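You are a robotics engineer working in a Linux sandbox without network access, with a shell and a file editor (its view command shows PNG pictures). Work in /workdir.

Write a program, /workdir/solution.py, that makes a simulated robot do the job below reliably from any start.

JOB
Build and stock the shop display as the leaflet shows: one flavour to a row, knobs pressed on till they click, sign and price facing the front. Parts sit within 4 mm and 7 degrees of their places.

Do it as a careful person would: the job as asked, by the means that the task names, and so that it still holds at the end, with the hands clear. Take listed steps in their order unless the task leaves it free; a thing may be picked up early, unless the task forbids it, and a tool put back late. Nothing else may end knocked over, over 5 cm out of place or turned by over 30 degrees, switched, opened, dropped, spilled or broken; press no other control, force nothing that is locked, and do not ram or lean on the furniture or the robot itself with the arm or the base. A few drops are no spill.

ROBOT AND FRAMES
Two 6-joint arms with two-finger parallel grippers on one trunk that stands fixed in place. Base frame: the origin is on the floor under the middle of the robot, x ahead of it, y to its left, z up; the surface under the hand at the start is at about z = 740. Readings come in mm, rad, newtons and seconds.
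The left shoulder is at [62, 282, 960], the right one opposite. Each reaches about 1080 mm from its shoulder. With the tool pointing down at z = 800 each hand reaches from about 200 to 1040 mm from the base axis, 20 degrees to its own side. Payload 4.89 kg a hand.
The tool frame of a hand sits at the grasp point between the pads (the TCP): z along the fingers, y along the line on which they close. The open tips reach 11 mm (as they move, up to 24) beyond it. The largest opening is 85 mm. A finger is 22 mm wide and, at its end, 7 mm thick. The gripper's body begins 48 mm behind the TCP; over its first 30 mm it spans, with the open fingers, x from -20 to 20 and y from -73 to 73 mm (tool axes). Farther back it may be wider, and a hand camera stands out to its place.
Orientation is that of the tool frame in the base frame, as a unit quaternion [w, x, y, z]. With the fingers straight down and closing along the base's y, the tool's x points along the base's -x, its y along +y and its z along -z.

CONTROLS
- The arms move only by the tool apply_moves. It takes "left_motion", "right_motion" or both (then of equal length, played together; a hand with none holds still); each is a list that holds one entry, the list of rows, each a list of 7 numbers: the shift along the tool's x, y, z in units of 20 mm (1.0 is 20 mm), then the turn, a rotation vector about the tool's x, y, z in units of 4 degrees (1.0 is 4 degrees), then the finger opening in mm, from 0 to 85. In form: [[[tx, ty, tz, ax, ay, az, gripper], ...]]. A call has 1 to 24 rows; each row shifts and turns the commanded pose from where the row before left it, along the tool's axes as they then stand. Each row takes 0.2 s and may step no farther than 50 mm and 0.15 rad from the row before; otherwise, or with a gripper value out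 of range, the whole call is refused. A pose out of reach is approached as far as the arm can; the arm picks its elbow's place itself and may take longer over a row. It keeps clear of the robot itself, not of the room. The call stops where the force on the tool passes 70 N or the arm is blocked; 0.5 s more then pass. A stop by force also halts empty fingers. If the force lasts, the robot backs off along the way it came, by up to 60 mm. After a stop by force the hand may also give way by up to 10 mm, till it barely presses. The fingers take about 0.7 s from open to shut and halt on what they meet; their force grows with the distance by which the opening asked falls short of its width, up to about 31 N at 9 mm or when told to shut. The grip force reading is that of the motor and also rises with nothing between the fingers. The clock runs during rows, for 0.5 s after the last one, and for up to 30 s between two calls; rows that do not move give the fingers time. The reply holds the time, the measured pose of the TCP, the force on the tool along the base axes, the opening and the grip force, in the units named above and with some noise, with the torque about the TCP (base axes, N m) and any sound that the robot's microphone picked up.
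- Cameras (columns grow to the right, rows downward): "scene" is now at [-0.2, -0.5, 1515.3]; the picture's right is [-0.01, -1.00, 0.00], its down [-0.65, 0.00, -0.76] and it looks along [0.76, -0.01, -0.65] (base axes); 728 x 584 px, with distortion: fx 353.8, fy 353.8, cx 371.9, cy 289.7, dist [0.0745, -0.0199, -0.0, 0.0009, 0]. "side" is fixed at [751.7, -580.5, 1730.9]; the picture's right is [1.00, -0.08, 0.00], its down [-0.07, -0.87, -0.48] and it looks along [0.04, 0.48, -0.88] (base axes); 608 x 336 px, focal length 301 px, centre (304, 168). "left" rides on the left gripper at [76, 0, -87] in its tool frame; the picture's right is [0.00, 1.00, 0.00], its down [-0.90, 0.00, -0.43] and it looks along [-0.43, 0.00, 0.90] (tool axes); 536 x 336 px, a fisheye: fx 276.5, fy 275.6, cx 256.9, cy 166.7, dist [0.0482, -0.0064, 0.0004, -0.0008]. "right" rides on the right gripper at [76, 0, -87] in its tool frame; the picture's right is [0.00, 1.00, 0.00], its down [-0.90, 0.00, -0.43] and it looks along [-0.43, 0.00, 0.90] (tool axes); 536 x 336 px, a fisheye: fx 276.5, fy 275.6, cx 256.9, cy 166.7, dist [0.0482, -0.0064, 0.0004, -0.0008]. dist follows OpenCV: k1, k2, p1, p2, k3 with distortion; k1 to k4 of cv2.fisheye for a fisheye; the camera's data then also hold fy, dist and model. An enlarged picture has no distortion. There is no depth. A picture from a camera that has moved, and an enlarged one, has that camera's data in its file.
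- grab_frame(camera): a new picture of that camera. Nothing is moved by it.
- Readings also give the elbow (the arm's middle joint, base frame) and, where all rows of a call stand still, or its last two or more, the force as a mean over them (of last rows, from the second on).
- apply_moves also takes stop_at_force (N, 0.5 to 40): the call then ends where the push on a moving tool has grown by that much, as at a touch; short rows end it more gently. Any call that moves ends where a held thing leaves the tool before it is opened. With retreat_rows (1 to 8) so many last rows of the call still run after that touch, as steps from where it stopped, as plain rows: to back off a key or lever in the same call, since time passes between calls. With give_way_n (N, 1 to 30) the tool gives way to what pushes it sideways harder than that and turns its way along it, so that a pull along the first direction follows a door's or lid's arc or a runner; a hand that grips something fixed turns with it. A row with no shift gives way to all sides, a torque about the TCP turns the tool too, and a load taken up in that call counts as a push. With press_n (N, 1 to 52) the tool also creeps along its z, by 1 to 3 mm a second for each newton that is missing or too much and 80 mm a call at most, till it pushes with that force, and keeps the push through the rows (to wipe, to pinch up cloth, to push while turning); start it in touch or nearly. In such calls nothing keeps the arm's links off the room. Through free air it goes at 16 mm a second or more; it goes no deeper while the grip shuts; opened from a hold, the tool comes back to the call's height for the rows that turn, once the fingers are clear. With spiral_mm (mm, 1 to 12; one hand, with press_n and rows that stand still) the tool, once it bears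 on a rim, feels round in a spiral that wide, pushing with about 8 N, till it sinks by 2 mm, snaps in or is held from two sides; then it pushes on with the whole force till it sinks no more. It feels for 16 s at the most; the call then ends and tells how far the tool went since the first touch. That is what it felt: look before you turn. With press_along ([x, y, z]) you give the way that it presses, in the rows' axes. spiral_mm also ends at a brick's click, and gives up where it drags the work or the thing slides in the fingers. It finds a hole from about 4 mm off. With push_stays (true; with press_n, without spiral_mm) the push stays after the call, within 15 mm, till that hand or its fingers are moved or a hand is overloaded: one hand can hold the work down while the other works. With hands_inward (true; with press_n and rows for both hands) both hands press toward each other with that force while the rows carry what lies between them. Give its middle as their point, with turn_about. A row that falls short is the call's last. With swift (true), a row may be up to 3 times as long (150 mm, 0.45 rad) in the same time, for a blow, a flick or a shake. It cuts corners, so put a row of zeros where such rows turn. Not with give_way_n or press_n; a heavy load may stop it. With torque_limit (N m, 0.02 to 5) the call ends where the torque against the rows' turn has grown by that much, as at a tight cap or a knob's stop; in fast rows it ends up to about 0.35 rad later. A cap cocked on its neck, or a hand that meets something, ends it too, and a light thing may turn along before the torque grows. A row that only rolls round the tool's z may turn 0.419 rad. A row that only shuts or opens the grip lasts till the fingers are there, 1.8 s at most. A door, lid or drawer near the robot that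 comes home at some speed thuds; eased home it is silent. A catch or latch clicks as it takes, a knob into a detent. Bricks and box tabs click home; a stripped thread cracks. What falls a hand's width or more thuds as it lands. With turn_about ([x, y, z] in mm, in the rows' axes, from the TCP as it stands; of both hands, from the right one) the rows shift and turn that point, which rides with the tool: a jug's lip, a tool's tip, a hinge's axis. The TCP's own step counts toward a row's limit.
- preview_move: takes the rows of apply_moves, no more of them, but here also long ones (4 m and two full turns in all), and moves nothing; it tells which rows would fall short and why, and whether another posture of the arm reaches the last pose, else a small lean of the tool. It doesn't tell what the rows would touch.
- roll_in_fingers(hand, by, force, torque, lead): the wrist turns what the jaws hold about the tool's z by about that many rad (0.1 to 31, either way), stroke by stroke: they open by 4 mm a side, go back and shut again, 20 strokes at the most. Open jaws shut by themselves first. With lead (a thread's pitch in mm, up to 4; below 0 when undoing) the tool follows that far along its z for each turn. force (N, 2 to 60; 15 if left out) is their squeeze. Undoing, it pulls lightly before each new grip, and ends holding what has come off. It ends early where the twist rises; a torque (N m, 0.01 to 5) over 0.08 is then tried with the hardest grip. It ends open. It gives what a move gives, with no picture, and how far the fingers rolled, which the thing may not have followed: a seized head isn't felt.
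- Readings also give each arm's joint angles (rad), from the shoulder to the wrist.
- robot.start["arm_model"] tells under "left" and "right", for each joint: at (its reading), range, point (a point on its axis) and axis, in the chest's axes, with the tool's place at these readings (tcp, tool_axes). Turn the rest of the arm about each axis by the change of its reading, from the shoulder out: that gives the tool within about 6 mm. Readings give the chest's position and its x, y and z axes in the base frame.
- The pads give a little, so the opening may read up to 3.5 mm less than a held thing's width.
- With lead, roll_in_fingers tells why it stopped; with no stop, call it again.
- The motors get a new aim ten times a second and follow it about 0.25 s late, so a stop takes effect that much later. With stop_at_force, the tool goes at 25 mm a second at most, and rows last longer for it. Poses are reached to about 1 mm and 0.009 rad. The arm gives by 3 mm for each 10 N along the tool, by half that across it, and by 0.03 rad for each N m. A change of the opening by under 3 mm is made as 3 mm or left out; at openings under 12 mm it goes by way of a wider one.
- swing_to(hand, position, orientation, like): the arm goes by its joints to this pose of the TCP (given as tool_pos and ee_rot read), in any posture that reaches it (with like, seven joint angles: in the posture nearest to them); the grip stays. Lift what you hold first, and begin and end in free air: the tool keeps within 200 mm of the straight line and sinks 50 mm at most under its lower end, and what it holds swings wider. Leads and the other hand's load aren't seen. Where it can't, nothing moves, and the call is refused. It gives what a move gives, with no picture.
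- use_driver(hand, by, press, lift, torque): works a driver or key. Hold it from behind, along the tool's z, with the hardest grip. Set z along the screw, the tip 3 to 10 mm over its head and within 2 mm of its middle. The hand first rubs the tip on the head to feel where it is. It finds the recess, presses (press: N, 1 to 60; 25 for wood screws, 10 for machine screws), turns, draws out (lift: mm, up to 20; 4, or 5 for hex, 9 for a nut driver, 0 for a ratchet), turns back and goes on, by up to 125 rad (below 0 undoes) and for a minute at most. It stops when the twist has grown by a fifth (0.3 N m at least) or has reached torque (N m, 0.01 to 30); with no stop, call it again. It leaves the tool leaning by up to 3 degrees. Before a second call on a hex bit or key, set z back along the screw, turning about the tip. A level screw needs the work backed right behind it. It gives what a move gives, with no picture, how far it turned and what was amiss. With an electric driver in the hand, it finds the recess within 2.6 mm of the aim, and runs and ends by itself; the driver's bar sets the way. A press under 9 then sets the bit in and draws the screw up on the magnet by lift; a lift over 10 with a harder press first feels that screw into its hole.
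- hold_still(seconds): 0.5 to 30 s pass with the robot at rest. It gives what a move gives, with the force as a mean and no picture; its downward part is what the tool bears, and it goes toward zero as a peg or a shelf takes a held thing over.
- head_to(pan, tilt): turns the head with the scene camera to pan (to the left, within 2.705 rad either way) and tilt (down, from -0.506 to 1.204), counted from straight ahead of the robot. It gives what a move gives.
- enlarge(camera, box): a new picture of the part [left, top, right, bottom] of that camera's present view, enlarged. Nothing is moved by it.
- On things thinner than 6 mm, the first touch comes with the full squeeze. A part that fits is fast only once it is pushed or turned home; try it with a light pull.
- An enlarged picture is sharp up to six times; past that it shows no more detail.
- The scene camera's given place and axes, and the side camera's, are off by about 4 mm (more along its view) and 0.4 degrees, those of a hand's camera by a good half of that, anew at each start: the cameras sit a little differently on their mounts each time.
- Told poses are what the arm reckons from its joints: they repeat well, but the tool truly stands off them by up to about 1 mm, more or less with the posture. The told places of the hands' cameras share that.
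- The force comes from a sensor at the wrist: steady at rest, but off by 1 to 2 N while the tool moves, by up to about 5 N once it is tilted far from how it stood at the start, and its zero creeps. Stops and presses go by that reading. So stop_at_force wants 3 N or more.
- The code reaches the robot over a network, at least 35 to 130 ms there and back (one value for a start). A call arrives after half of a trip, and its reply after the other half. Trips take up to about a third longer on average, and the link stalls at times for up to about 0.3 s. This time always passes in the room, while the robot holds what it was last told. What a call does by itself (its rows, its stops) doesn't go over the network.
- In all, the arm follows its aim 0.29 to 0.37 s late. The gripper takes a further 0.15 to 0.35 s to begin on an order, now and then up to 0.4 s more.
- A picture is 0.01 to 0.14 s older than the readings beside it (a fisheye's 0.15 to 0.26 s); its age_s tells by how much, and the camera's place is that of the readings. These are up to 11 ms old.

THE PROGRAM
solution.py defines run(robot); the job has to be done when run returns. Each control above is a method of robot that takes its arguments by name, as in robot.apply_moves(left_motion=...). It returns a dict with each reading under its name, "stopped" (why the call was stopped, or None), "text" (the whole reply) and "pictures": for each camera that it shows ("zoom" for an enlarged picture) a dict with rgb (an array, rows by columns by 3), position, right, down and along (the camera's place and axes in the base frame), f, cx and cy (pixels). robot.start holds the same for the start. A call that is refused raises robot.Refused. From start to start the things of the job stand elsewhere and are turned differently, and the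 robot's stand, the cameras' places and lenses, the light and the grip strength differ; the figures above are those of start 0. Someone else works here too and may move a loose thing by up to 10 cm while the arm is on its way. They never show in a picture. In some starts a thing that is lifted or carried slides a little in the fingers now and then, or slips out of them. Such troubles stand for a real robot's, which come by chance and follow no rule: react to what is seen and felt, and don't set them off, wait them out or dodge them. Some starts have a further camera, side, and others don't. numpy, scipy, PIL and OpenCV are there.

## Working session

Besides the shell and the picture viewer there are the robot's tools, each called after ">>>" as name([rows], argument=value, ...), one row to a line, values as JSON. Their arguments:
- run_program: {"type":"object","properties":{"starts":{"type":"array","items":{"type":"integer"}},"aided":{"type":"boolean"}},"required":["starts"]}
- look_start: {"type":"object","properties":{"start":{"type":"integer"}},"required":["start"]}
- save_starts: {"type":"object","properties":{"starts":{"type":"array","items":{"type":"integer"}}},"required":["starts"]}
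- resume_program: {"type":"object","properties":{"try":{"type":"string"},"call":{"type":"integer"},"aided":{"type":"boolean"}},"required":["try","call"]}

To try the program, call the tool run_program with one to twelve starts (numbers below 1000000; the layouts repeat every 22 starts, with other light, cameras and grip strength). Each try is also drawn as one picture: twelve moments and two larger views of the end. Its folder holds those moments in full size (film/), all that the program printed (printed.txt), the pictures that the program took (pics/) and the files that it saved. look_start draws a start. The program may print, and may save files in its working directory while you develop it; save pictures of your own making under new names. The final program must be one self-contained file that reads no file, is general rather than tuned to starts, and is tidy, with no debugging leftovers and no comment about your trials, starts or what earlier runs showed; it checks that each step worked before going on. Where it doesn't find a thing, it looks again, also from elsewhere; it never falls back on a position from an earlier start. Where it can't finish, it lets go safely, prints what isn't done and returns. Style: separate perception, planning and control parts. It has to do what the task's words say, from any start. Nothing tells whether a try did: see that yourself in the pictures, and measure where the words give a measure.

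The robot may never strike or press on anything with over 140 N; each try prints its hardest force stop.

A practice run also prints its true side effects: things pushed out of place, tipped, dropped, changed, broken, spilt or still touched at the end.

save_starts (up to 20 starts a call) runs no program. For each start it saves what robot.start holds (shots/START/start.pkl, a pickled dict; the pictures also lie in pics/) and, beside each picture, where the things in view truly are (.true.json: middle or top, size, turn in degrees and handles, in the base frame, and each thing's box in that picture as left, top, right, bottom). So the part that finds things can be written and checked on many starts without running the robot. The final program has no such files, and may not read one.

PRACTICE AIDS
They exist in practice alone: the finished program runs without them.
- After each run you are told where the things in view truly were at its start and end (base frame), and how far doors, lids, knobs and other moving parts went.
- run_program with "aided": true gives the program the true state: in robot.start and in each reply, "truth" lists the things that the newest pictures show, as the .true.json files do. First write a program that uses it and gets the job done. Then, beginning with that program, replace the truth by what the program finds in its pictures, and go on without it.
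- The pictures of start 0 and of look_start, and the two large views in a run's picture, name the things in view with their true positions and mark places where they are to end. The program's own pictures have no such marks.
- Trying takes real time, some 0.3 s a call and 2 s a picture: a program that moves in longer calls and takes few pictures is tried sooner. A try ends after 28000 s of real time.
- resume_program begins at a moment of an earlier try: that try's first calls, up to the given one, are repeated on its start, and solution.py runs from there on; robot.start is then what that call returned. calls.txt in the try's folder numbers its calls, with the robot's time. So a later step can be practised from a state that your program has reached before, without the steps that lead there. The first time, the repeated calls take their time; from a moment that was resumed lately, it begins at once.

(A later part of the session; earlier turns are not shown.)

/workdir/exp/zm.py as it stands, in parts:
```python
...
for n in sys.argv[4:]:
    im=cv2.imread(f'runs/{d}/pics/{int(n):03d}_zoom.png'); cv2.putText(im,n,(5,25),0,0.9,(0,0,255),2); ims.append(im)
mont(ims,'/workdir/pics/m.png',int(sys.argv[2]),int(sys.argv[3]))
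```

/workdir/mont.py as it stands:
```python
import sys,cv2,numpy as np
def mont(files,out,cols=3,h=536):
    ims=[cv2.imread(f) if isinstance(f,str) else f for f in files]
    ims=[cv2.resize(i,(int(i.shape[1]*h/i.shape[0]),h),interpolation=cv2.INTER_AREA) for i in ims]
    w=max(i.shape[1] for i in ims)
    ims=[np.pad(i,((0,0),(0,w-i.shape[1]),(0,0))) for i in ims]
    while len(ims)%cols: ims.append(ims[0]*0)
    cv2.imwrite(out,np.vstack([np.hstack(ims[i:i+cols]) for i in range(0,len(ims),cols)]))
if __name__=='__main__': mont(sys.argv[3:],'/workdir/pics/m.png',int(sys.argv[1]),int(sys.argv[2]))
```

>>> run_program(starts=[354,355,356,357,358,359,360,361,362,363,364,365], aided=false)

```text
start 354: the program ran to its end; ended at 1020 s after 541 calls; force stops 0; side effects: none; picture: runs/044_start354/film.png
truly, at the start (base frame, mm): display base middle [840.0, -150.0, 756.0], turned -90.0 degrees; short post middle [832.0, -339.0, 764.0], turned -147.0 degrees; short post middle [1085.0, -369.0, 764.0], turned -118.0 degrees; display shelf middle [680.0, -480.0, 746.0], turned -91.0 degrees; tall post middle [883.0, -395.0, 781.0], turned -79.0 degrees; tall post middle [600.0, -411.0, 781.0], turned 80.0 degrees; display shelf middle [817.0, -586.0, 746.0], turned -113.0 degrees; header sign middle [950.0, -461.0, 797.0], turned -84.0 degrees; price block middle [678.0, -134.0, 756.0], turned -85.0 degrees; spiral cracker tub middle [933.0, 58.0, 766.0], turned -47.0 degrees; spiral cracker tub middle [940.0, 150.0, 766.0], turned -56.0 degrees; spiral cracker tub middle [668.0, -34.0, 766.0], turned 158.0 degrees; macaroni tub middle [794.0, 239.0, 766.0], turned 89.0 degrees; macaroni tub middle [701.0, 357.0, 766.0], turned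 77.0 degrees; macaroni tub middle [901.0, 285.0, 766.0], turned 45.0 degrees; cheese stick tub middle [672.0, 78.0, 766.0], turned 164.0 degrees
truly, at the end (base frame, mm): display base middle [730.0, -135.0, 756.0], turned -90.0 degrees; short post middle [745.0, -17.0, 784.0], turned -108.0 degrees; short post middle [744.0, -253.0, 784.0], turned 151.0 degrees; display shelf middle [744.0, -134.0, 792.0], turned 90.0 degrees; tall post middle [811.0, -17.0, 801.0], turned -49.0 degrees; tall post middle [811.0, -253.0, 801.0], turned 90.0 degrees; display shelf middle [811.0, -135.0, 826.0], turned -90.0 degrees; header sign middle [810.0, -135.0, 889.0], turned -90.0 degrees; price block middle [632.0, -135.0, 768.0], turned -90.0 degrees; spiral cracker tub middle [678.0, -135.0, 778.0], turned -66.0 degrees; spiral cracker tub middle [679.0, -67.0, 778.0], turned -15.0 degrees; spiral cracker tub middle [678.0, -203.0, 778.0], turned 87.0 degrees; macaroni tub middle [743.0, -202.0, 816.0], turned 69.0 degrees; macaroni tub middle [744.0, -66.0, 816.0], turned 36.0 degrees; macaroni tub middle [744.0, -135.0, 816.0], turned 75.0 degrees; cheese stick tub middle [811.0, -135.0, 850.0], turned -176.0 degrees
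The display is built and stocked.

start 355: the program ran to its end; ended at 1103 s after 561 calls; force stops 0; side effects: none; picture: runs/044_start355/film.png
truly, at the start (base frame, mm): display base middle [865.0, -124.0, 756.0], turned 1.0 degrees; short post middle [913.0, -344.0, 764.0], turned -27.0 degrees; short post middle [815.0, -666.0, 764.0], turned -49.0 degrees; display shelf middle [671.0, -530.0, 746.0], turned -97.0 degrees; tall post middle [852.0, -391.0, 781.0], turned 100.0 degrees; tall post middle [914.0, -535.0, 781.0], turned 58.0 degrees; display shelf middle [775.0, -455.0, 746.0], turned -91.0 degrees; header sign middle [986.0, -492.0, 797.0], turned -95.0 degrees; price block middle [663.0, -80.0, 756.0], turned -160.0 degrees; spiral cracker tub middle [735.0, 155.0, 766.0], turned 15.0 degrees; spiral cracker tub middle [920.0, 171.0, 766.0], turned -92.0 degrees; spiral cracker tub middle [746.0, 266.0, 766.0], turned 102.0 degrees; macaroni tub middle [975.0, 353.0, 766.0], turned -16.0 degrees; macaroni tub middle [1019.0, 230.0, 766.0], turned 24.0 degrees; macaroni tub middle [755.0, 53.0, 766.0], turned -39.0 degrees; cheese stick tub middle [930.0, 60.0, 766.0], turned -59.0 degrees
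truly, at the end (base frame, mm): display base middle [746.0, -124.0, 756.0], turned -89.0 degrees; short post middle [759.0, -6.0, 784.0], turned -6.0 degrees; short post middle [763.0, -242.0, 784.0], turned -14.0 degrees; display shelf middle [827.0, -123.0, 826.0], turned 91.0 degrees; tall post middle [825.0, -4.0, 801.0], turned 130.0 degrees; tall post middle [829.0, -240.0, 801.0], turned 69.0 degrees; display shelf middle [761.0, -124.0, 792.0], turned 91.0 degrees; header sign middle [827.0, -122.0, 889.0], turned -89.0 degrees; price block middle [648.0, -127.0, 768.0], turned -89.0 degrees; spiral cracker tub middle [696.0, -194.0, 778.0], turned -3.0 degrees; spiral cracker tub middle [694.0, -125.0, 778.0], turned -111.0 degrees; spiral cracker tub middle [693.0, -56.0, 778.0], turned 63.0 degrees; macaroni tub middle [760.0, -56.0, 816.0], turned 15.0 degrees; macaroni tub middle [760.0, -124.0, 816.0], turned -15.0 degrees; macaroni tub middle [761.0, -191.0, 816.0], turned -37.0 degrees; cheese stick tub middle [827.0, -190.0, 850.0], turned -88.0 degrees
The display is built and stocked.

start 356: the program ran to its end; ended at 1058 s after 576 calls; force stops 0; side effects: none; picture: runs/044_start356/film.png
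truly, at the start (base frame, mm): display base middle [851.0, -55.0, 756.0], turned -90.0 degrees; short post middle [642.0, -58.0, 764.0], turned 66.0 degrees; short post middle [1048.0, -385.0, 764.0], turned -154.0 degrees; display shelf middle [665.0, -363.0, 746.0], turned -94.0 degrees; tall post middle [919.0, -260.0, 781.0], turned -59.0 degrees; tall post middle [870.0, -382.0, 781.0], turned 120.0 degrees; display shelf middle [787.0, -350.0, 746.0], turned -90.0 degrees; header sign middle [967.0, -376.0, 797.0], turned -89.0 degrees; price block middle [621.0, 114.0, 756.0], turned -116.0 degrees; spiral cracker tub middle [876.0, 310.0, 766.0], turned 169.0 degrees; spiral cracker tub middle [720.0, 307.0, 766.0], turned -5.0 degrees; spiral cracker tub middle [802.0, 168.0, 766.0], turned -114.0 degrees; macaroni tub middle [693.0, 91.0, 766.0], turned 176.0 degrees; macaroni tub middle [973.0, 345.0, 766.0], turned -43.0 degrees; macaroni tub middle [718.0, 202.0, 766.0], turned -117.0 degrees; cheese stick tub middle [919.0, 227.0, 766.0], turned 134.0 degrees
truly, at the end (base frame, mm): display base middle [778.0, -59.0, 756.0], turned -90.0 degrees; short post middle [794.0, 59.0, 784.0], turned 88.0 degrees; short post middle [792.0, -177.0, 784.0], turned -146.0 degrees; display shelf middle [860.0, -59.0, 826.0], turned 89.0 degrees; tall post middle [860.0, 59.0, 801.0], turned -39.0 degrees; tall post middle [859.0, -177.0, 801.0], turned 140.0 degrees; display shelf middle [792.0, -59.0, 792.0], turned 90.0 degrees; header sign middle [859.0, -59.0, 889.0], turned -90.0 degrees; price block middle [682.0, -57.0, 768.0], turned -91.0 degrees; spiral cracker tub middle [727.0, 10.0, 778.0], turned 140.0 degrees; spiral cracker tub middle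 [727.0, -58.0, 778.0], turned -35.0 degrees; spiral cracker tub middle [726.0, -126.0, 778.0], turned -116.0 degrees; macaroni tub middle [792.0, -60.0, 816.0], turned -135.0 degrees; macaroni tub middle [793.0, 8.0, 816.0], turned -15.0 degrees; macaroni tub middle [791.0, -127.0, 816.0], turned -157.0 degrees; cheese stick tub middle [859.0, -127.0, 850.0], turned 103.0 degrees
The display is built and stocked.

start 357: the program ran to its end; ended at 1639 s after 801 calls; force stops 0; side effects: none; picture: runs/044_start357/film.png
truly, at the start (base frame, mm): display base middle [877.0, -136.0, 756.0], turned -94.0 degrees; short post middle [626.0, -331.0, 764.0], turned -163.0 degrees; short post middle [870.0, -377.0, 764.0], turned -157.0 degrees; display shelf middle [686.0, -489.0, 746.0], turned -90.0 degrees; tall post middle [870.0, -452.0, 781.0], turned -164.0 degrees; tall post middle [784.0, -696.0, 781.0], turned 10.0 degrees; display shelf middle [771.0, -461.0, 746.0], turned -91.0 degrees; header sign middle [1037.0, -457.0, 797.0], turned -85.0 degrees; price block middle [659.0, -158.0, 756.0], turned -168.0 degrees; spiral cracker tub middle [973.0, 116.0, 766.0], turned 38.0 degrees; spiral cracker tub middle [657.0, 366.0, 766.0], turned -127.0 degrees; spiral cracker tub middle [819.0, 65.0, 766.0], turned -127.0 degrees; macaroni tub middle [855.0, 217.0, 766.0], turned 75.0 degrees; macaroni tub middle [683.0, 132.0, 766.0], turned -58.0 degrees; macaroni tub middle [664.0, 257.0, 766.0], turned 134.0 degrees; cheese stick tub middle [708.0, 19.0, 766.0], turned -88.0 degrees
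truly, at the end (base frame, mm): display base middle [738.0, -108.0, 756.0], turned -95.0 degrees; short post middle [763.0, 9.0, 784.0], turned -136.0 degrees; short post middle [744.0, -227.0, 784.0], turned -141.0 degrees; display shelf middle [819.0, -115.0, 826.0], turned 85.0 degrees; tall post middle [829.0, 3.0, 801.0], turned -89.0 degrees; tall post middle [809.0, -232.0, 801.0], turned 46.0 degrees; display shelf middle [753.0, -109.0, 792.0], turned 85.0 degrees; header sign middle [819.0, -114.0, 889.0], turned -95.0 degrees; price block middle [642.0, -100.0, 768.0], turned -95.0 degrees; spiral cracker tub middle [686.0, -105.0, 778.0], turned 84.0 degrees; spiral cracker tub middle [692.0, -36.0, 778.0], turned -170.0 degrees; spiral cracker tub middle [681.0, -171.0, 778.0], turned -61.0 degrees; macaroni tub middle [753.0, -109.0, 816.0], turned 30.0 degrees; macaroni tub middle [748.0, -176.0, 816.0], turned -62.0 degrees; macaroni tub middle [759.0, -41.0, 816.0], turned 119.0 degrees; cheese stick tub middle [819.0, -115.0, 850.0], turned -178.0 degrees
The display is built and stocked.

start 358: the program ran to its end; ended at 1225 s after 619 calls; force stops 0; side effects: none; picture: runs/044_start358/film.png
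truly, at the start (base frame, mm): display base middle [870.0, -9.0, 756.0], turned -85.0 degrees; short post middle [1075.0, -279.0, 764.0], turned 17.0 degrees; short post middle [669.0, -270.0, 764.0], turned 137.0 degrees; display shelf middle [731.0, -327.0, 746.0], turned -90.0 degrees; tall post middle [930.0, -471.0, 781.0], turned -114.0 degrees; tall post middle [961.0, -327.0, 781.0], turned 178.0 degrees; display shelf middle [847.0, -313.0, 746.0], turned -95.0 degrees; header sign middle [1006.0, -356.0, 797.0], turned -89.0 degrees; price block middle [689.0, 135.0, 756.0], turned 72.0 degrees; spiral cracker tub middle [808.0, 206.0, 766.0], turned -164.0 degrees; spiral cracker tub middle [714.0, 440.0, 766.0], turned -55.0 degrees; spiral cracker tub middle [1066.0, 352.0, 766.0], turned 81.0 degrees; macaroni tub middle [966.0, 362.0, 766.0], turned -30.0 degrees; macaroni tub middle [869.0, 406.0, 766.0], turned 57.0 degrees; macaroni tub middle [719.0, 269.0, 766.0], turned 129.0 degrees; cheese stick tub middle [929.0, 229.0, 766.0], turned 170.0 degrees
truly, at the end (base frame, mm): display base middle [779.0, -22.0, 756.0], turned -89.0 degrees; short post middle [797.0, -140.0, 784.0], turned 24.0 degrees; short post middle [791.0, 96.0, 784.0], turned 169.0 degrees; display shelf middle [860.0, -21.0, 826.0], turned 91.0 degrees; tall post middle [863.0, -138.0, 801.0], turned -93.0 degrees; tall post middle [857.0, 97.0, 801.0], turned -151.0 degrees; display shelf middle [794.0, -23.0, 792.0], turned -88.0 degrees; header sign middle [860.0, -20.0, 889.0], turned -88.0 degrees; price block middle [682.0, -24.0, 768.0], turned -89.0 degrees; spiral cracker tub middle [730.0, -91.0, 778.0], turned -162.0 degrees; spiral cracker tub middle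 [728.0, -24.0, 778.0], turned -33.0 degrees; spiral cracker tub middle [726.0, 45.0, 778.0], turned 52.0 degrees; macaroni tub middle [795.0, -23.0, 816.0], turned -57.0 degrees; macaroni tub middle [792.0, 45.0, 816.0], turned 17.0 degrees; macaroni tub middle [796.0, -91.0, 816.0], turned 124.0 degrees; cheese stick tub middle [860.0, -88.0, 850.0], turned 142.0 degrees
The display is built and stocked.

start 359: the program ran to its end; ended at 1227 s after 596 calls; force stops 0; side effects: none; picture: runs/044_start359/film.png
truly, at the start (base frame, mm): display base middle [840.0, -150.0, 756.0], turned -90.0 degrees; short post middle [886.0, -571.0, 764.0], turned -87.0 degrees; short post middle [805.0, -373.0, 764.0], turned 63.0 degrees; display shelf middle [658.0, -495.0, 746.0], turned -85.0 degrees; tall post middle [1021.0, -359.0, 781.0], turned -50.0 degrees; tall post middle [1107.0, -414.0, 781.0], turned -19.0 degrees; display shelf middle [807.0, -564.0, 746.0], turned -92.0 degrees; header sign middle [948.0, -484.0, 797.0], turned -94.0 degrees; price block middle [671.0, -125.0, 756.0], turned 120.0 degrees; spiral cracker tub middle [855.0, 140.0, 766.0], turned -40.0 degrees; spiral cracker tub middle [674.0, -19.0, 766.0], turned -78.0 degrees; spiral cracker tub middle [944.0, 68.0, 766.0], turned -82.0 degrees; macaroni tub middle [894.0, 262.0, 766.0], turned -100.0 degrees; macaroni tub middle [660.0, 126.0, 766.0], turned 25.0 degrees; macaroni tub middle [733.0, 348.0, 766.0], turned 128.0 degrees; cheese stick tub middle [1052.0, 225.0, 766.0], turned 96.0 degrees
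truly, at the end (base frame, mm): display base middle [760.0, -58.0, 756.0], turned -90.0 degrees; short post middle [775.0, -177.0, 784.0], turned -58.0 degrees; short post middle [776.0, 59.0, 784.0], turned 97.0 degrees; display shelf middle [775.0, -59.0, 792.0], turned 90.0 degrees; tall post middle [842.0, 60.0, 801.0], turned 20.0 degrees; tall post middle [841.0, -176.0, 801.0], turned 91.0 degrees; display shelf middle [842.0, -58.0, 826.0], turned 90.0 degrees; header sign middle [841.0, -58.0, 889.0], turned -90.0 degrees; price block middle [664.0, -58.0, 768.0], turned -90.0 degrees; spiral cracker tub middle [709.0, -58.0, 778.0], turned 39.0 degrees; spiral cracker tub middle [708.0, -125.0, 778.0], turned -89.0 degrees; spiral cracker tub middle [709.0, 10.0, 778.0], turned -92.0 degrees; macaroni tub middle [774.0, -59.0, 816.0], turned -129.0 degrees; macaroni tub middle [775.0, -127.0, 816.0], turned 22.0 degrees; macaroni tub middle [776.0, 9.0, 816.0], turned 88.0 degrees; cheese stick tub middle [842.0, -57.0, 850.0], turned 47.0 degrees
The display is built and stocked.

start 360: the program ran to its end; ended at 1061 s after 569 calls; force stops 0; side effects: none; picture: runs/044_start360/film.png
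truly, at the start (base frame, mm): display base middle [881.0, -46.0, 756.0], turned -91.0 degrees; short post middle [673.0, 18.0, 764.0], turned 33.0 degrees; short post middle [837.0, -250.0, 764.0], turned -155.0 degrees; display shelf middle [670.0, -348.0, 746.0], turned -93.0 degrees; tall post middle [891.0, -501.0, 781.0], turned -13.0 degrees; tall post middle [917.0, -311.0, 781.0], turned 89.0 degrees; display shelf middle [767.0, -366.0, 746.0], turned -94.0 degrees; header sign middle [1029.0, -359.0, 797.0], turned -122.0 degrees; price block middle [717.0, 89.0, 756.0], turned -90.0 degrees; spiral cracker tub middle [1034.0, 332.0, 766.0], turned 10.0 degrees; spiral cracker tub middle [637.0, 319.0, 766.0], turned 97.0 degrees; spiral cracker tub middle [814.0, 216.0, 766.0], turned -97.0 degrees; macaroni tub middle [938.0, 244.0, 766.0], turned -174.0 degrees; macaroni tub middle [822.0, 465.0, 766.0], turned 42.0 degrees; macaroni tub middle [690.0, 199.0, 766.0], turned -134.0 degrees; cheese stick tub middle [902.0, 159.0, 766.0], turned -147.0 degrees
truly, at the end (base frame, mm): display base middle [772.0, -64.0, 756.0], turned -91.0 degrees; short post middle [789.0, 53.0, 784.0], turned 34.0 degrees; short post middle [786.0, -183.0, 784.0], turned -166.0 degrees; display shelf middle [853.0, -65.0, 826.0], turned 89.0 degrees; tall post middle [851.0, -183.0, 801.0], turned 6.0 degrees; tall post middle [855.0, 53.0, 801.0], turned 108.0 degrees; display shelf middle [788.0, -65.0, 792.0], turned 89.0 degrees; header sign middle [853.0, -65.0, 889.0], turned -91.0 degrees; price block middle [676.0, -62.0, 768.0], turned -91.0 degrees; spiral cracker tub middle [721.0, 5.0, 778.0], turned -21.0 degrees; spiral cracker tub middle [721.0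, -63.0, 778.0], turned 127.0 degrees; spiral cracker tub middle [720.0, -131.0, 778.0], turned -100.0 degrees; macaroni tub middle [787.0, -65.0, 816.0], turned 155.0 degrees; macaroni tub middle [788.0, 3.0, 816.0], turned 0.0 degrees; macaroni tub middle [786.0, -134.0, 816.0], turned -146.0 degrees; cheese stick tub middle [853.0, -132.0, 850.0], turned -167.0 degrees
The display is built and stocked.

start 361: the program ran to its end; ended at 1083 s after 570 calls; force stops 0; side effects: none; picture: runs/044_start361/film.png
truly, at the start (base frame, mm): display base middle [846.0, -97.0, 756.0], turned -86.0 degrees; short post middle [1000.0, -545.0, 764.0], turned -119.0 degrees; short post middle [858.0, -378.0, 764.0], turned 107.0 degrees; display shelf middle [672.0, -454.0, 746.0], turned -81.0 degrees; tall post middle [1043.0, -416.0, 781.0], turned -128.0 degrees; tall post middle [853.0, -298.0, 781.0], turned -77.0 degrees; display shelf middle [773.0, -416.0, 746.0], turned -93.0 degrees; header sign middle [929.0, -449.0, 797.0], turned -92.0 degrees; price block middle [663.0, -90.0, 756.0], turned -14.0 degrees; spiral cracker tub middle [1005.0, 164.0, 766.0], turned -178.0 degrees; spiral cracker tub middle [885.0, 208.0, 766.0], turned -139.0 degrees; spiral cracker tub middle [807.0, 121.0, 766.0], turned 20.0 degrees; macaroni tub middle [664.0, 378.0, 766.0], turned 100.0 degrees; macaroni tub middle [681.0, 198.0, 766.0], turned -79.0 degrees; macaroni tub middle [623.0, 102.0, 766.0], turned -113.0 degrees; cheese stick tub middle [797.0, 274.0, 766.0], turned 130.0 degrees
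truly, at the end (base frame, mm): display base middle [759.0, -85.0, 756.0], turned -86.0 degrees; short post middle [781.0, -201.0, 784.0], turned -95.0 degrees; short post middle [766.0, 34.0, 784.0], turned 141.0 degrees; display shelf middle [840.0, -79.0, 826.0], turned 93.0 degrees; tall post middle [847.0, -197.0, 801.0], turned -25.0 degrees; tall post middle [832.0, 39.0, 801.0], turned -52.0 degrees; display shelf middle [775.0, -84.0, 792.0], turned 94.0 degrees; header sign middle [839.0, -79.0, 889.0], turned -87.0 degrees; price block middle [662.0, -90.0, 768.0], turned -86.0 degrees; spiral cracker tub middle [702.0, -19.0, 778.0], turned 166.0 degrees; spiral cracker tub middle [707.0, -88.0, 778.0], turned -95.0 degrees; spiral cracker tub middle [712.0, -156.0, 778.0], turned 43.0 degrees; macaroni tub middle [770.0, -16.0, 816.0], turned 71.0 degrees; macaroni tub middle [775.0, -84.0, 816.0], turned -144.0 degrees; macaroni tub middle [779.0, -151.0, 816.0], turned -109.0 degrees; cheese stick tub middle [840.0, -78.0, 850.0], turned 75.0 degrees
The display is built and stocked.

start 362: the program ran to its end; ended at 1252 s after 649 calls; force stops 0; side effects: none; picture: runs/044_start362/film.png
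truly, at the start (base frame, mm): display base middle [823.0, -124.0, 756.0], turned -89.0 degrees; short post middle [1085.0, -361.0, 764.0], turned -101.0 degrees; short post middle [1066.0, -307.0, 764.0], turned -3.0 degrees; display shelf middle [677.0, -497.0, 746.0], turned -89.0 degrees; tall post middle [855.0, -678.0, 781.0], turned 89.0 degrees; tall post middle [991.0, -214.0, 781.0], turned -154.0 degrees; display shelf middle [868.0, -458.0, 746.0], turned -84.0 degrees; header sign middle [960.0, -437.0, 797.0], turned -90.0 degrees; price block middle [653.0, -43.0, 756.0], turned -156.0 degrees; spiral cracker tub middle [755.0, 384.0, 766.0], turned -32.0 degrees; spiral cracker tub middle [717.0, 261.0, 766.0], turned -99.0 degrees; spiral cracker tub middle [646.0, 155.0, 766.0], turned 117.0 degrees; macaroni tub middle [981.0, 181.0, 766.0], turned 145.0 degrees; macaroni tub middle [630.0, 266.0, 766.0], turned 164.0 degrees; macaroni tub middle [886.0, 182.0, 766.0], turned -124.0 degrees; cheese stick tub middle [910.0, 91.0, 766.0], turned -26.0 degrees
truly, at the end (base frame, mm): display base middle [764.0, -79.0, 756.0], turned -89.0 degrees; short post middle [778.0, 38.0, 784.0], turned 170.0 degrees; short post middle [780.0, -197.0, 784.0], turned -26.0 degrees; display shelf middle [845.0, -79.0, 826.0], turned 91.0 degrees; tall post middle [846.0, -197.0, 801.0], turned 129.0 degrees; tall post middle [844.0, 39.0, 801.0], turned -144.0 degrees; display shelf middle [779.0, -80.0, 792.0], turned 90.0 degrees; header sign middle [845.0, -79.0, 889.0], turned -89.0 degrees; price block middle [667.0, -80.0, 768.0], turned -89.0 degrees; spiral cracker tub middle [712.0, -13.0, 778.0], turned -73.0 degrees; spiral cracker tub middle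 [713.0, -80.0, 778.0], turned -69.0 degrees; spiral cracker tub middle [713.0, -148.0, 778.0], turned 87.0 degrees; macaroni tub middle [778.0, -80.0, 816.0], turned -176.0 degrees; macaroni tub middle [779.0, -12.0, 816.0], turned 135.0 degrees; macaroni tub middle [779.0, -147.0, 816.0], turned -135.0 degrees; cheese stick tub middle [845.0, -147.0, 850.0], turned 25.0 degrees
The display is built and stocked.

start 363: the program ran to its end; ended at 978 s after 511 calls; force stops 0; side effects: none; picture: runs/044_start363/film.png
truly, at the start (base frame, mm): display base middle [879.0, -45.0, 756.0], turned -88.0 degrees; short post middle [884.0, -257.0, 764.0], turned 164.0 degrees; short post middle [836.0, -269.0, 764.0], turned -101.0 degrees; display shelf middle [666.0, -459.0, 746.0], turned -94.0 degrees; tall post middle [889.0, -394.0, 781.0], turned -74.0 degrees; tall post middle [862.0, -340.0, 781.0], turned -64.0 degrees; display shelf middle [770.0, -374.0, 746.0], turned -91.0 degrees; header sign middle [969.0, -334.0, 797.0], turned -102.0 degrees; price block middle [694.0, 35.0, 756.0], turned -31.0 degrees; spiral cracker tub middle [879.0, 470.0, 766.0], turned -65.0 degrees; spiral cracker tub middle [646.0, 434.0, 766.0], turned -9.0 degrees; spiral cracker tub middle [981.0, 206.0, 766.0], turned 90.0 degrees; macaroni tub middle [911.0, 143.0, 766.0], turned 89.0 degrees; macaroni tub middle [848.0, 241.0, 766.0], turned 71.0 degrees; macaroni tub middle [752.0, 426.0, 766.0], turned -23.0 degrees; cheese stick tub middle [1020.0, 332.0, 766.0], turned 141.0 degrees
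truly, at the end (base frame, mm): display base middle [739.0, -32.0, 756.0], turned -89.0 degrees; short post middle [756.0, -149.0, 784.0], turned 175.0 degrees; short post middle [752.0, 86.0, 784.0], turned -71.0 degrees; display shelf middle [820.0, -31.0, 826.0], turned 91.0 degrees; tall post middle [822.0, -149.0, 801.0], turned -54.0 degrees; tall post middle [818.0, 88.0, 801.0], turned -23.0 degrees; display shelf middle [753.0, -31.0, 792.0], turned 91.0 degrees; header sign middle [819.0, -31.0, 889.0], turned -89.0 degrees; price block middle [642.0, -33.0, 768.0], turned -89.0 degrees; spiral cracker tub middle [687.0, 35.0, 778.0], turned -105.0 degrees; spiral cracker tub middle [687.0, -33.0, 778.0], turned 13.0 degrees; spiral cracker tub middle [688.0, -101.0, 778.0], turned 90.0 degrees; macaroni tub middle [754.0, -99.0, 816.0], turned 91.0 degrees; macaroni tub middle [753.0, -32.0, 816.0], turned 32.0 degrees; macaroni tub middle [752.0, 37.0, 816.0], turned -62.0 degrees; cheese stick tub middle [818.0, 38.0, 850.0], turned 82.0 degrees
The display is built and stocked.

start 364: the program ran to its end; ended at 999 s after 540 calls; force stops 0; side effects: none; picture: runs/044_start364/film.png
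truly, at the start (base frame, mm): display base middle [839.0, -1.0, 756.0], turned -88.0 degrees; short post middle [1083.0, -229.0, 764.0], turned -124.0 degrees; short post middle [884.0, -444.0, 764.0], turned -84.0 degrees; display shelf middle [646.0, -346.0, 746.0], turned -89.0 degrees; tall post middle [894.0, -375.0, 781.0], turned -132.0 degrees; tall post middle [933.0, -560.0, 781.0], turned -36.0 degrees; display shelf middle [805.0, -407.0, 746.0], turned -93.0 degrees; header sign middle [946.0, -359.0, 797.0], turned -91.0 degrees; price block middle [662.0, -49.0, 756.0], turned 132.0 degrees; spiral cracker tub middle [733.0, 308.0, 766.0], turned -151.0 degrees; spiral cracker tub middle [879.0, 282.0, 766.0], turned 97.0 degrees; spiral cracker tub middle [646.0, 304.0, 766.0], turned 158.0 degrees; macaroni tub middle [985.0, 314.0, 766.0], turned -41.0 degrees; macaroni tub middle [949.0, 190.0, 766.0], turned -89.0 degrees; macaroni tub middle [711.0, 451.0, 766.0], turned -61.0 degrees; cheese stick tub middle [803.0, 198.0, 766.0], turned -93.0 degrees
truly, at the end (base frame, mm): display base middle [741.0, -32.0, 756.0], turned -89.0 degrees; short post middle [759.0, -149.0, 784.0], turned 107.0 degrees; short post middle [753.0, 87.0, 784.0], turned -43.0 degrees; display shelf middle [756.0, -32.0, 792.0], turned 92.0 degrees; tall post middle [819.0, 88.0, 801.0], turned -91.0 degrees; tall post middle [824.0, -148.0, 801.0], turned 26.0 degrees; display shelf middle [823.0, -30.0, 826.0], turned 91.0 degrees; header sign middle [822.0, -30.0, 889.0], turned -89.0 degrees; price block middle [644.0, -34.0, 768.0], turned -89.0 degrees; spiral cracker tub middle [688.0, -33.0, 778.0], turned -120.0 degrees; spiral cracker tub middle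 [687.0, 35.0, 778.0], turned 128.0 degrees; spiral cracker tub middle [691.0, -101.0, 778.0], turned 148.0 degrees; macaroni tub middle [755.0, -33.0, 816.0], turned 0.0 degrees; macaroni tub middle [758.0, -99.0, 816.0], turned -98.0 degrees; macaroni tub middle [754.0, 36.0, 816.0], turned -99.0 degrees; cheese stick tub middle [823.0, -98.0, 850.0], turned -112.0 degrees
The display is built and stocked.

start 365: the program ran to its end; ended at 1685 s after 603 calls; force stops 0; side effects: none; picture: runs/044_start365/film.png
truly, at the start (base frame, mm): display base middle [838.0, -14.0, 756.0], turned -92.0 degrees; short post middle [865.0, -218.0, 764.0], turned 170.0 degrees; short post middle [851.0, -521.0, 764.0], turned 160.0 degrees; display shelf middle [693.0, -310.0, 746.0], turned -89.0 degrees; tall post middle [998.0, -90.0, 781.0], turned 9.0 degrees; tall post middle [1042.0, -305.0, 781.0], turned 145.0 degrees; display shelf middle [776.0, -333.0, 746.0], turned -90.0 degrees; header sign middle [932.0, -303.0, 797.0], turned -93.0 degrees; price block middle [771.0, 212.0, 756.0], turned 166.0 degrees; spiral cracker tub middle [871.0, 309.0, 766.0], turned -130.0 degrees; spiral cracker tub middle [722.0, 324.0, 766.0], turned 133.0 degrees; spiral cracker tub middle [970.0, 188.0, 766.0], turned -27.0 degrees; macaroni tub middle [958.0, 349.0, 766.0], turned -84.0 degrees; macaroni tub middle [702.0, 503.0, 766.0], turned -89.0 degrees; macaroni tub middle [732.0, 408.0, 766.0], turned 92.0 degrees; cheese stick tub middle [791.0, 477.0, 766.0], turned 91.0 degrees
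truly, at the end (base frame, mm): display base middle [737.0, -15.0, 756.0], turned -92.0 degrees; short post middle [747.0, -134.0, 784.0], turned 26.0 degrees; short post middle [757.0, 102.0, 784.0], turned -153.0 degrees; display shelf middle [675.0, -11.0, 766.0], turned 85.0 degrees; tall post middle [822.0, 99.0, 801.0], turned 16.0 degrees; tall post middle [812.0, -136.0, 801.0], turned -98.0 degrees; display shelf middle [753.0, -16.0, 792.0], turned 88.0 degrees; header sign middle [932.0, -303.0, 797.0], turned -93.0 degrees; price block middle [771.0, 212.0, 756.0], turned 166.0 degrees; spiral cracker tub middle [871.0, 309.0, 766.0], turned -130.0 degrees; spiral cracker tub middle [722.0, 324.0, 766.0], turned 133.0 degrees; spiral cracker tub middle [970.0, 188.0, 766.0], turned -27.0 degrees; macaroni tub middle [958.0, 349.0, 766.0], turned -84.0 degrees; macaroni tub middle [702.0, 503.0, 766.0], turned -89.0 degrees; macaroni tub middle [732.0, 408.0, 766.0], turned 92.0 degrees; cheese stick tub middle [791.0, 477.0, 766.0], turned 91.0 degrees
Not done: top shelf not in its place, left knob not in its place, right knob not in its place, right yellow tub not in its place, middle yellow tub not in its place, left yellow tub not in its place, right red tub not in its place, middle red tub not in its place, left red tub not in its place, right brown tub not in its place, middle brown tub not in its place, left brown tub not in its place, price block not in its place, header sign not in its place (last trouble: no shelf is to be found)
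```

```bash
cd /workdir && python3 -m exp.surveys 44 && cp pics/m.png pics/surveys44.png && python3 -m exp.ends 44 >/dev/null && cp pics/m.png pics/ends44.png; ls runs/044_start365/pics | grep png | tr '\n' ' ' | sed 's/_zoom.png//g'
```

```text
runs/044_start354 ['004']
runs/044_start355 ['004']
runs/044_start356 ['004', '031']
runs/044_start357 ['004', '375', '397', '405', '420', '461', '490', '512', '534', '556', '577']
runs/044_start358 ['004', '031', '494']
runs/044_start359 ['004', '295', '317']
runs/044_start360 ['004']
runs/044_start361 ['004', '030']
runs/044_start362 ['004', '287']
runs/044_start363 ['004']
runs/044_start364 ['004', '299']
runs/044_start365 ['004', '172', '307', '425', '507', '587']
000_left.png 000_right.png 000_scene.png 000_side.png 004 005 006 010 012 015 022 024 027 028 035 037 040 043 050 057 063 066 072 080 085 088 097 103 107 112 116 121 125 128 135 143 150 153 155 158 161 172 173 174 175 180 182 184 187 194 201 202 205 207 210 212 217 224 225 228 230 233 235 237 240 244 251 258 265 267 270 276 282 290 293 295 307 308 309 310 313 315 318 320 324 327 328 332 334 338 341 345 347 348 351 355 359 363 364 366 368 371 372 374 378 381 382 384 387 393 396 402 403 411 412 421 422 425 426 427 428 431 433 435 438 441 444 445 448 450 454 457 461 463 464 467 470 475 478 479 481 483 486 487 489 493 496 497 499 502 507 508 509 510 512 514 516 518 521 524 525 529 531 534 537 541 543 544 548 551 555 558 559 561 563 567 568 570 573 576 577 579 582 587 588 589 590 592 594 596 598 601 604 605 608 610 614 617 621 623 624 627 630 634 638 639 641 643 646 647 649 652 655 656 658 661 
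```

View /workdir/pics/surveys44.png

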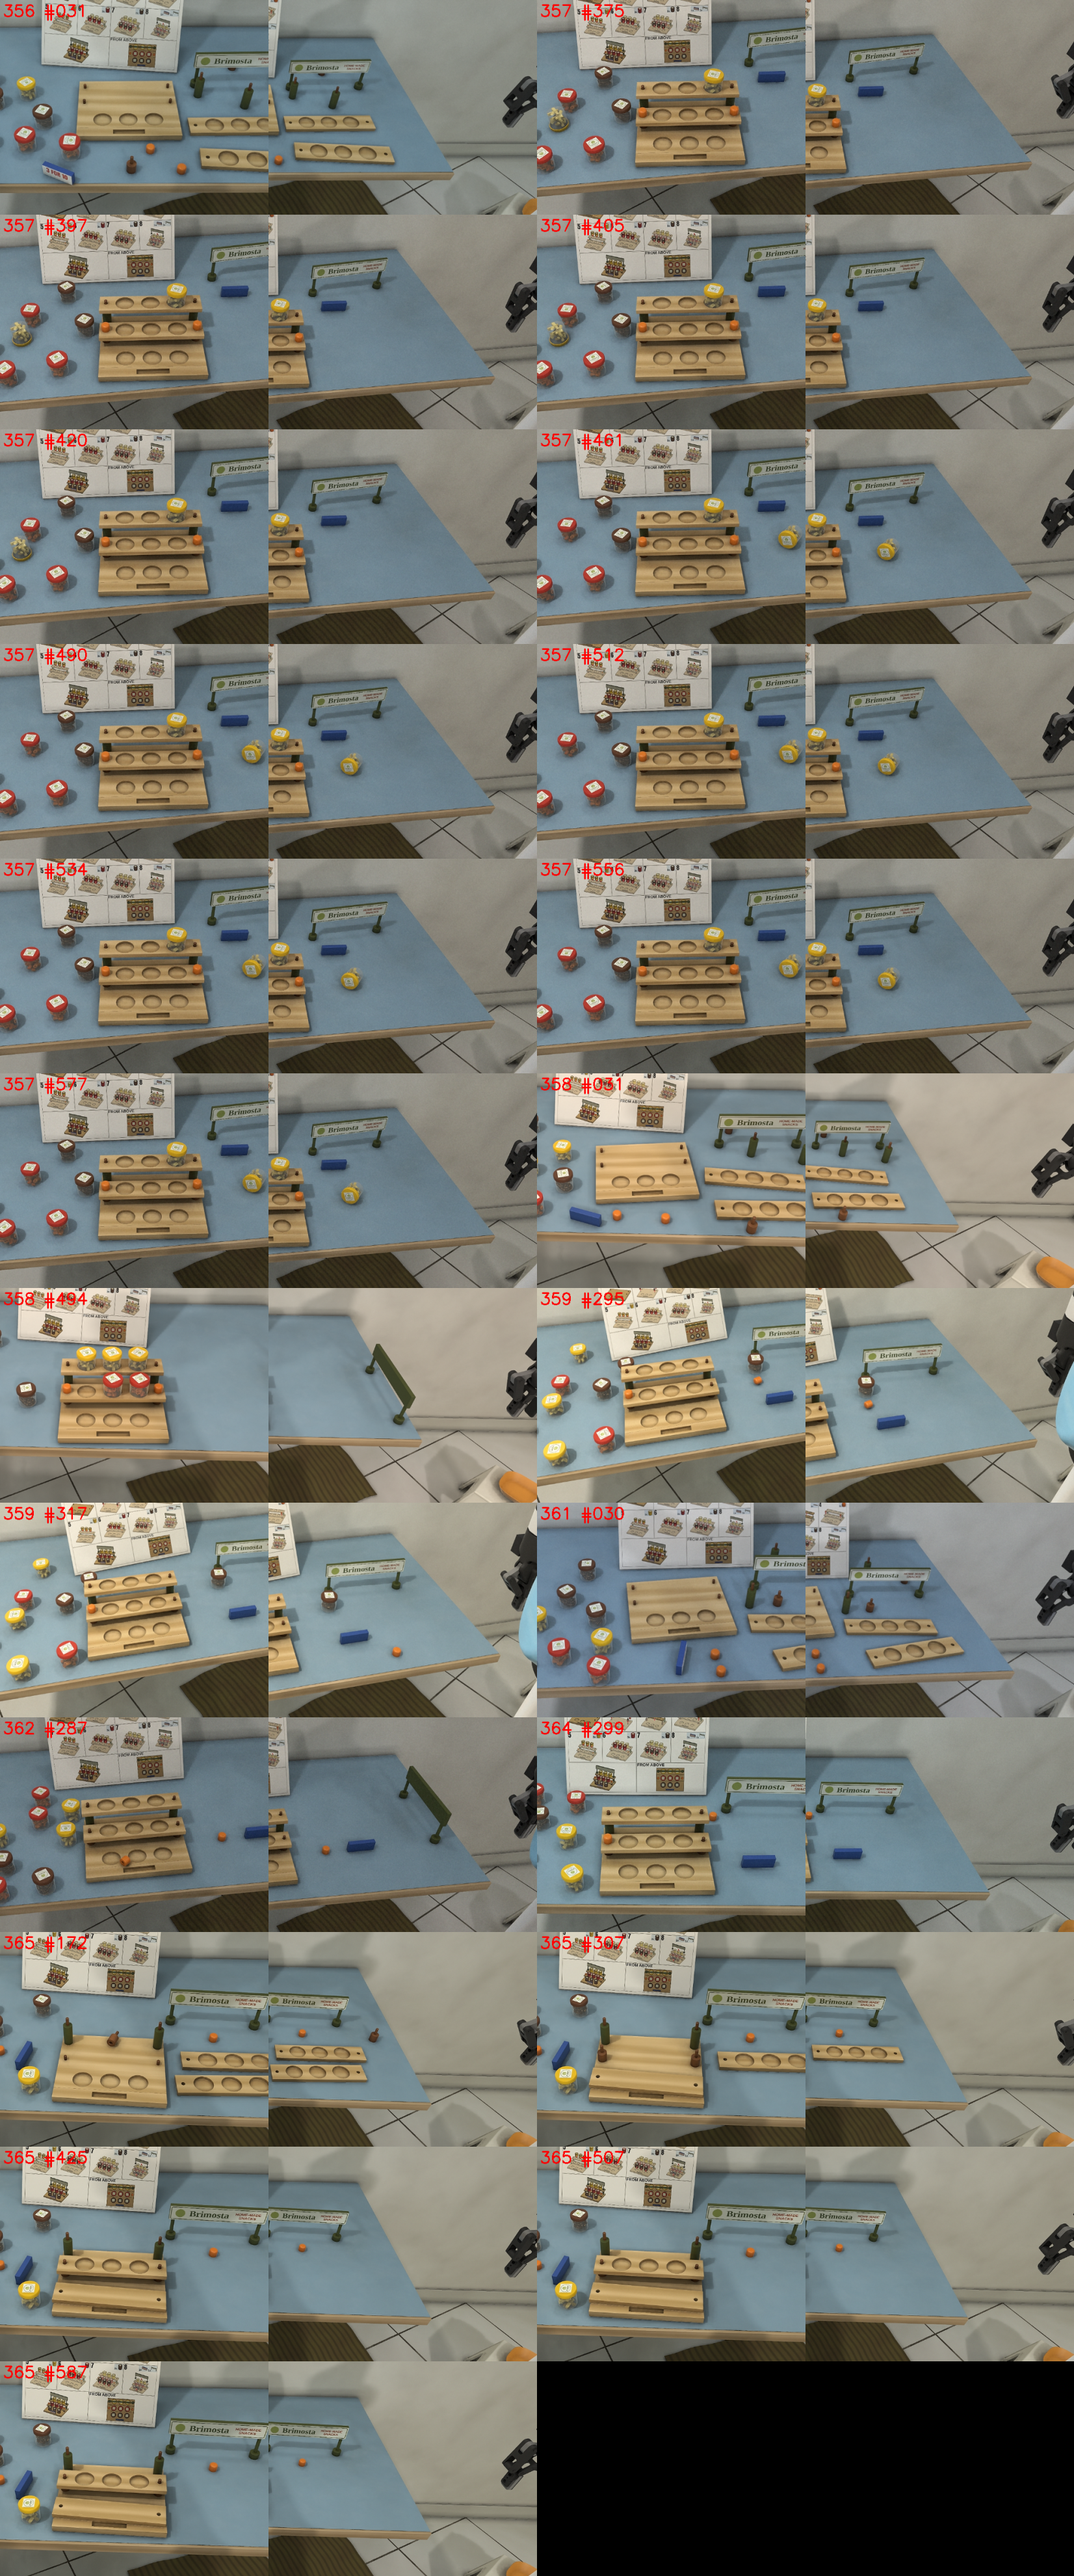

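View /workdir/pics/ends44.png

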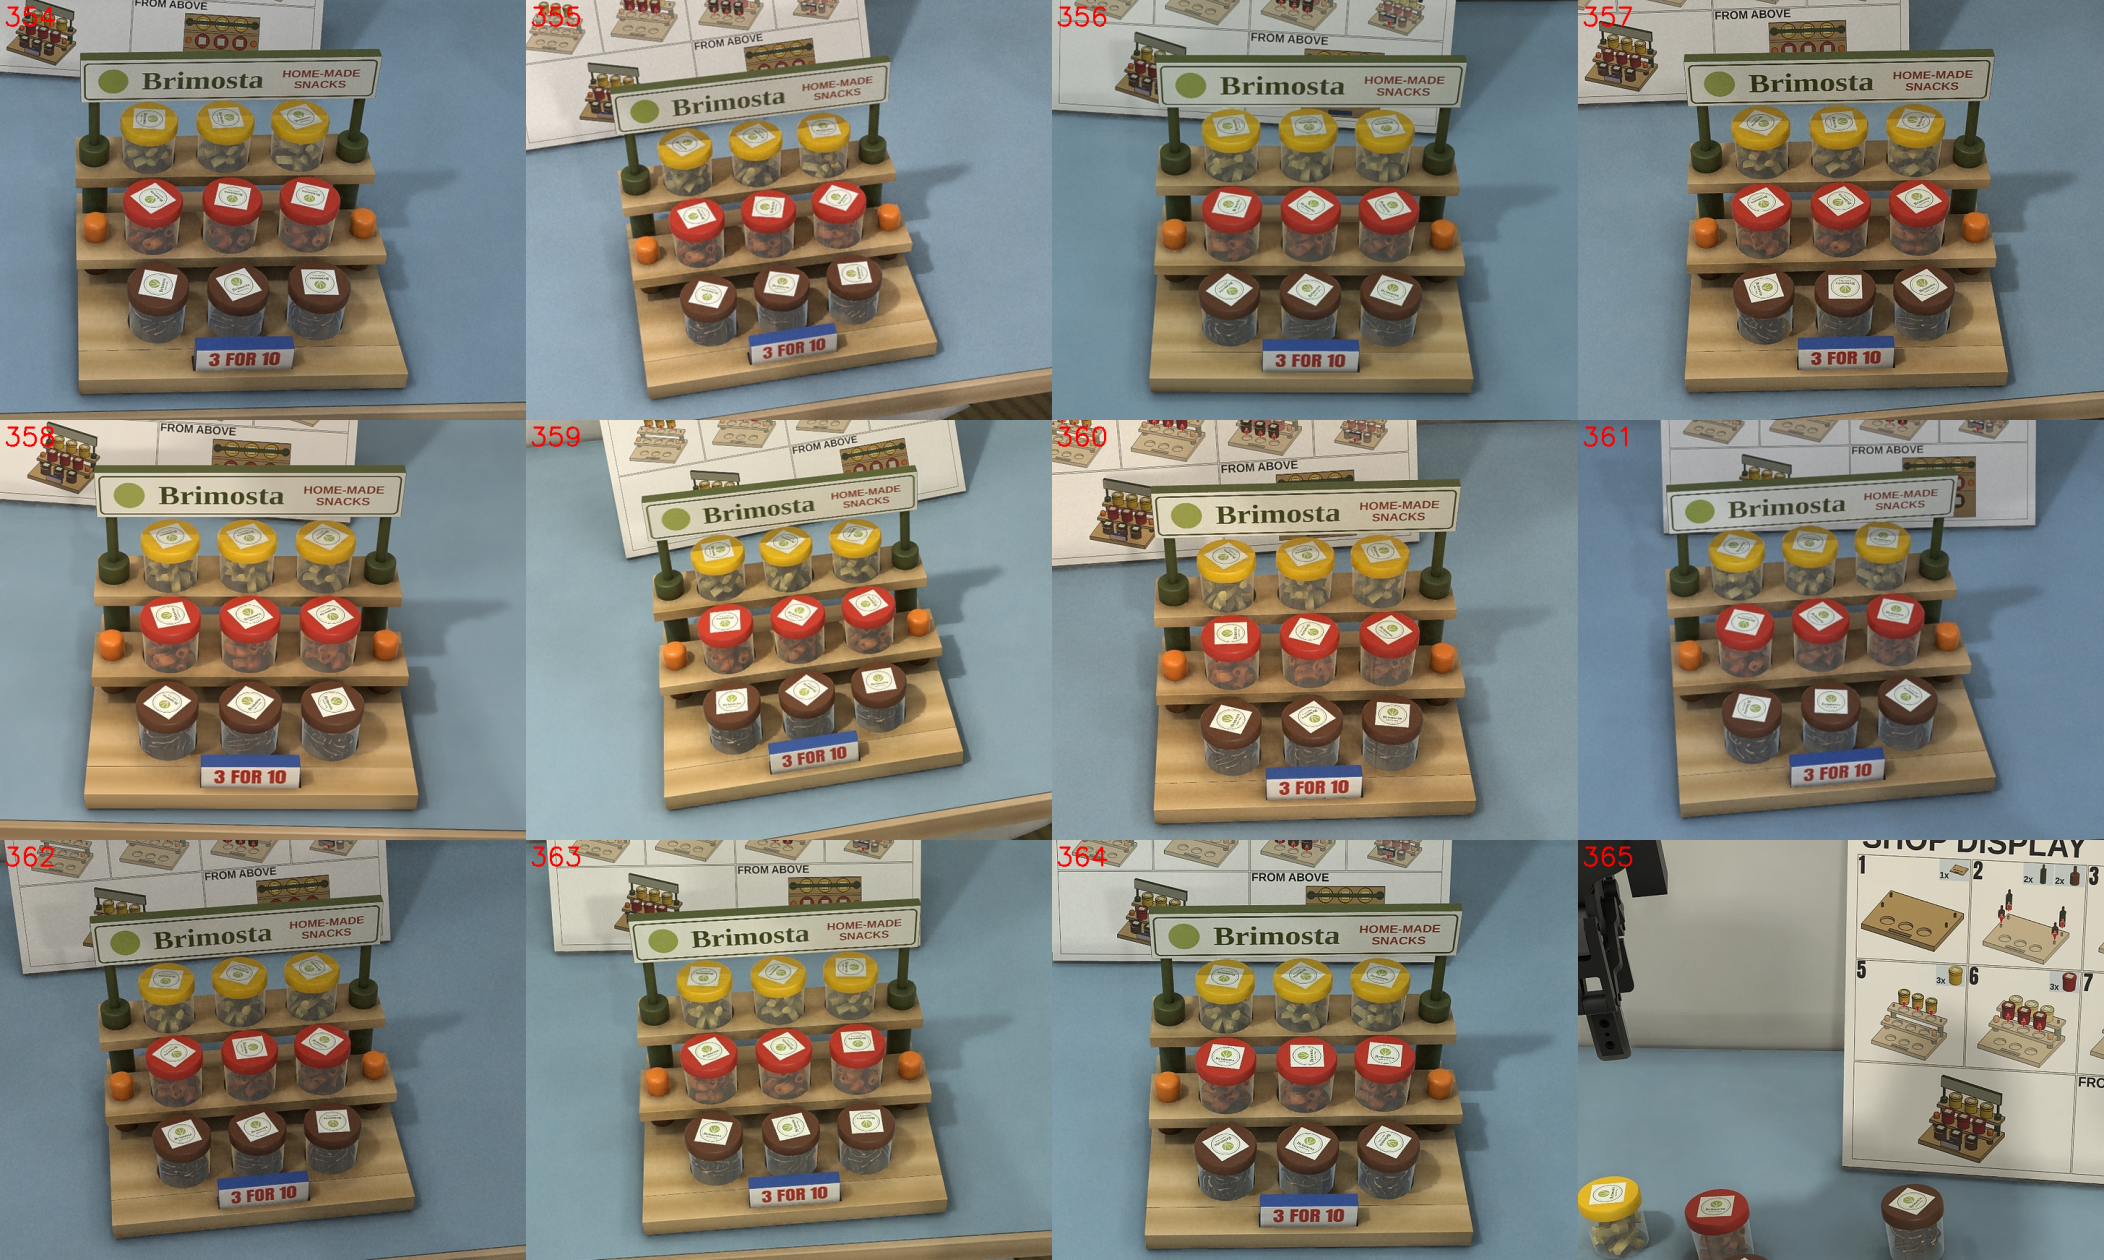

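```bash
cd /workdir && cat > /tmp/r44.txt <<'EOF'
354: 730 -135 -90,745 -17,744 -253,811 -17,811 -253,744 -134 90,811 -135 -90,810 -135 -90,632 -135 -90,678 -135,679 -67,678 -203,743 -202,744 -66,744 -135,811 -135
355: 746 -124 -89,759 -6,763 -242,825 -4,829 -240,827 -123 91,761 -124 91,827 -122 -89,648 -127 -89,696 -194,694 -125,693 -56,760 -56,760 -124,761 -191,827 -190
356: 778 -59 -90,794 59,792 -177,860 59,859 -177,860 -59 89,792 -59 90,859 -59 -90,682 -57 -91,727 10,727 -58,726 -126,792 -60,793 8,791 -127,859 -127
357: 738 -108 -95,763 9,744 -227,829 3,809 -232,819 -115 85,753 -109 85,819 -114 -95,642 -100 -95,686 -105,692 -36,681 -171,753 -109,748 -176,759 -41,819 -115
358: 779 -22 -89,797 -140,791 96,863 -138,857 97,860 -21 91,794 -23 -88,860 -20 -88,682 -24 -89,730 -91,728 -24,726 45,795 -23,792 45,796 -91,860 -88
359: 760 -58 -90,775 -177,776 59,842 60,841 -176,775 -59 90,842 -58 90,841 -58 -90,664 -58 -90,709 -58,708 -125,709 10,774 -59,775 -127,776 9,842 -57
360: 772 -64 -91,789 53,786 -183,851 -183,855 53,853 -65 89,788 -65 89,853 -65 -91,676 -62 -91,721 5,721 -63,720 -131,787 -65,788 3,786 -134,853 -132
361: 759 -85 -86,781 -201,766 34,847 -197,832 39,840 -79 93,775 -84 94,839 -79 -87,662 -90 -86,702 -19,707 -88,712 -156,770 -16,775 -84,779 -151,840 -78
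362: 764 -79 -89,778 38,780 -197,846 -197,844 39,845 -79 91,779 -80 90,845 -79 -89,667 -80 -89,712 -13,713 -80,713 -148,778 -80,779 -12,779 -147,845 -147
363: 739 -32 -89,756 -149,752 86,822 -149,818 88,820 -31 91,753 -31 91,819 -31 -89,642 -33 -89,687 35,687 -33,688 -101,754 -99,753 -32,752 37,818 38
364: 741 -32 -89,759 -149,753 87,819 88,824 -148,756 -32 92,823 -30 91,822 -30 -89,644 -34 -89,688 -33,687 35,691 -101,755 -33,758 -99,754 36,823 -98
EOF
python3 -m exp.measure /tmp/r44.txt
cat > exp/around.py <<'EOF'
import sys,glob,cv2,numpy as np
from mont import mont
ims=[]
for d,n in [('041_start332',374),('041_start337',211),('041_start340',497),('044_start358',494),('044_start359',295),('044_start364',299),('044_start365',307)]:
    ns=sorted(int(f.split('/')[-1].split('_')[0]) for f in glob.glob(f'runs/{d}/pics/*_zoom.png')); i=ns.index(n)
    for k in (i-3,i-2,i-1,i+2,i+3,i+4):
        im=cv2.resize(cv2.imread(f'runs/{d}/pics/{ns[k]:03d}_zoom.png'),(330,250)); cv2.putText(im,f'{d[-3:]} #{ns[k]}',(4,20),0,.7,(0,0,255),2); ims.append(im)
mont(ims,'/workdir/pics/m.png',6,250)
EOF
python3 -m exp.around; md5sum solution.py final_v2.py runs/044_start354/solution.py
```

```text
354 worst offset 2.1 mm (red tub), worst turn 0 deg
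355 worst offset 1.7 mm (price block), worst turn 0 deg
356 worst offset 1.8 mm (price block), worst turn 1 deg
357 worst offset 1.7 mm (brown tub), worst turn 0 deg
358 worst offset 1.7 mm (red tub), worst turn 1 deg
359 worst offset 1.6 mm (yellow tub), worst turn 0 deg
360 worst offset 1.8 mm (red tub), worst turn 0 deg
361 worst offset 2.2 mm (brown tub), worst turn 1 deg
362 worst offset 1.6 mm (brown tub), worst turn 1 deg
363 worst offset 1.4 mm (red tub), worst turn 0 deg
364 worst offset 2.0 mm (brown tub), worst turn 1 deg
c09f3c8404b27ef460bac11095784ce8  solution.py
c09f3c8404b27ef460bac11095784ce8  final_v2.py
c09f3c8404b27ef460bac11095784ce8  runs/044_start354/solution.py
```

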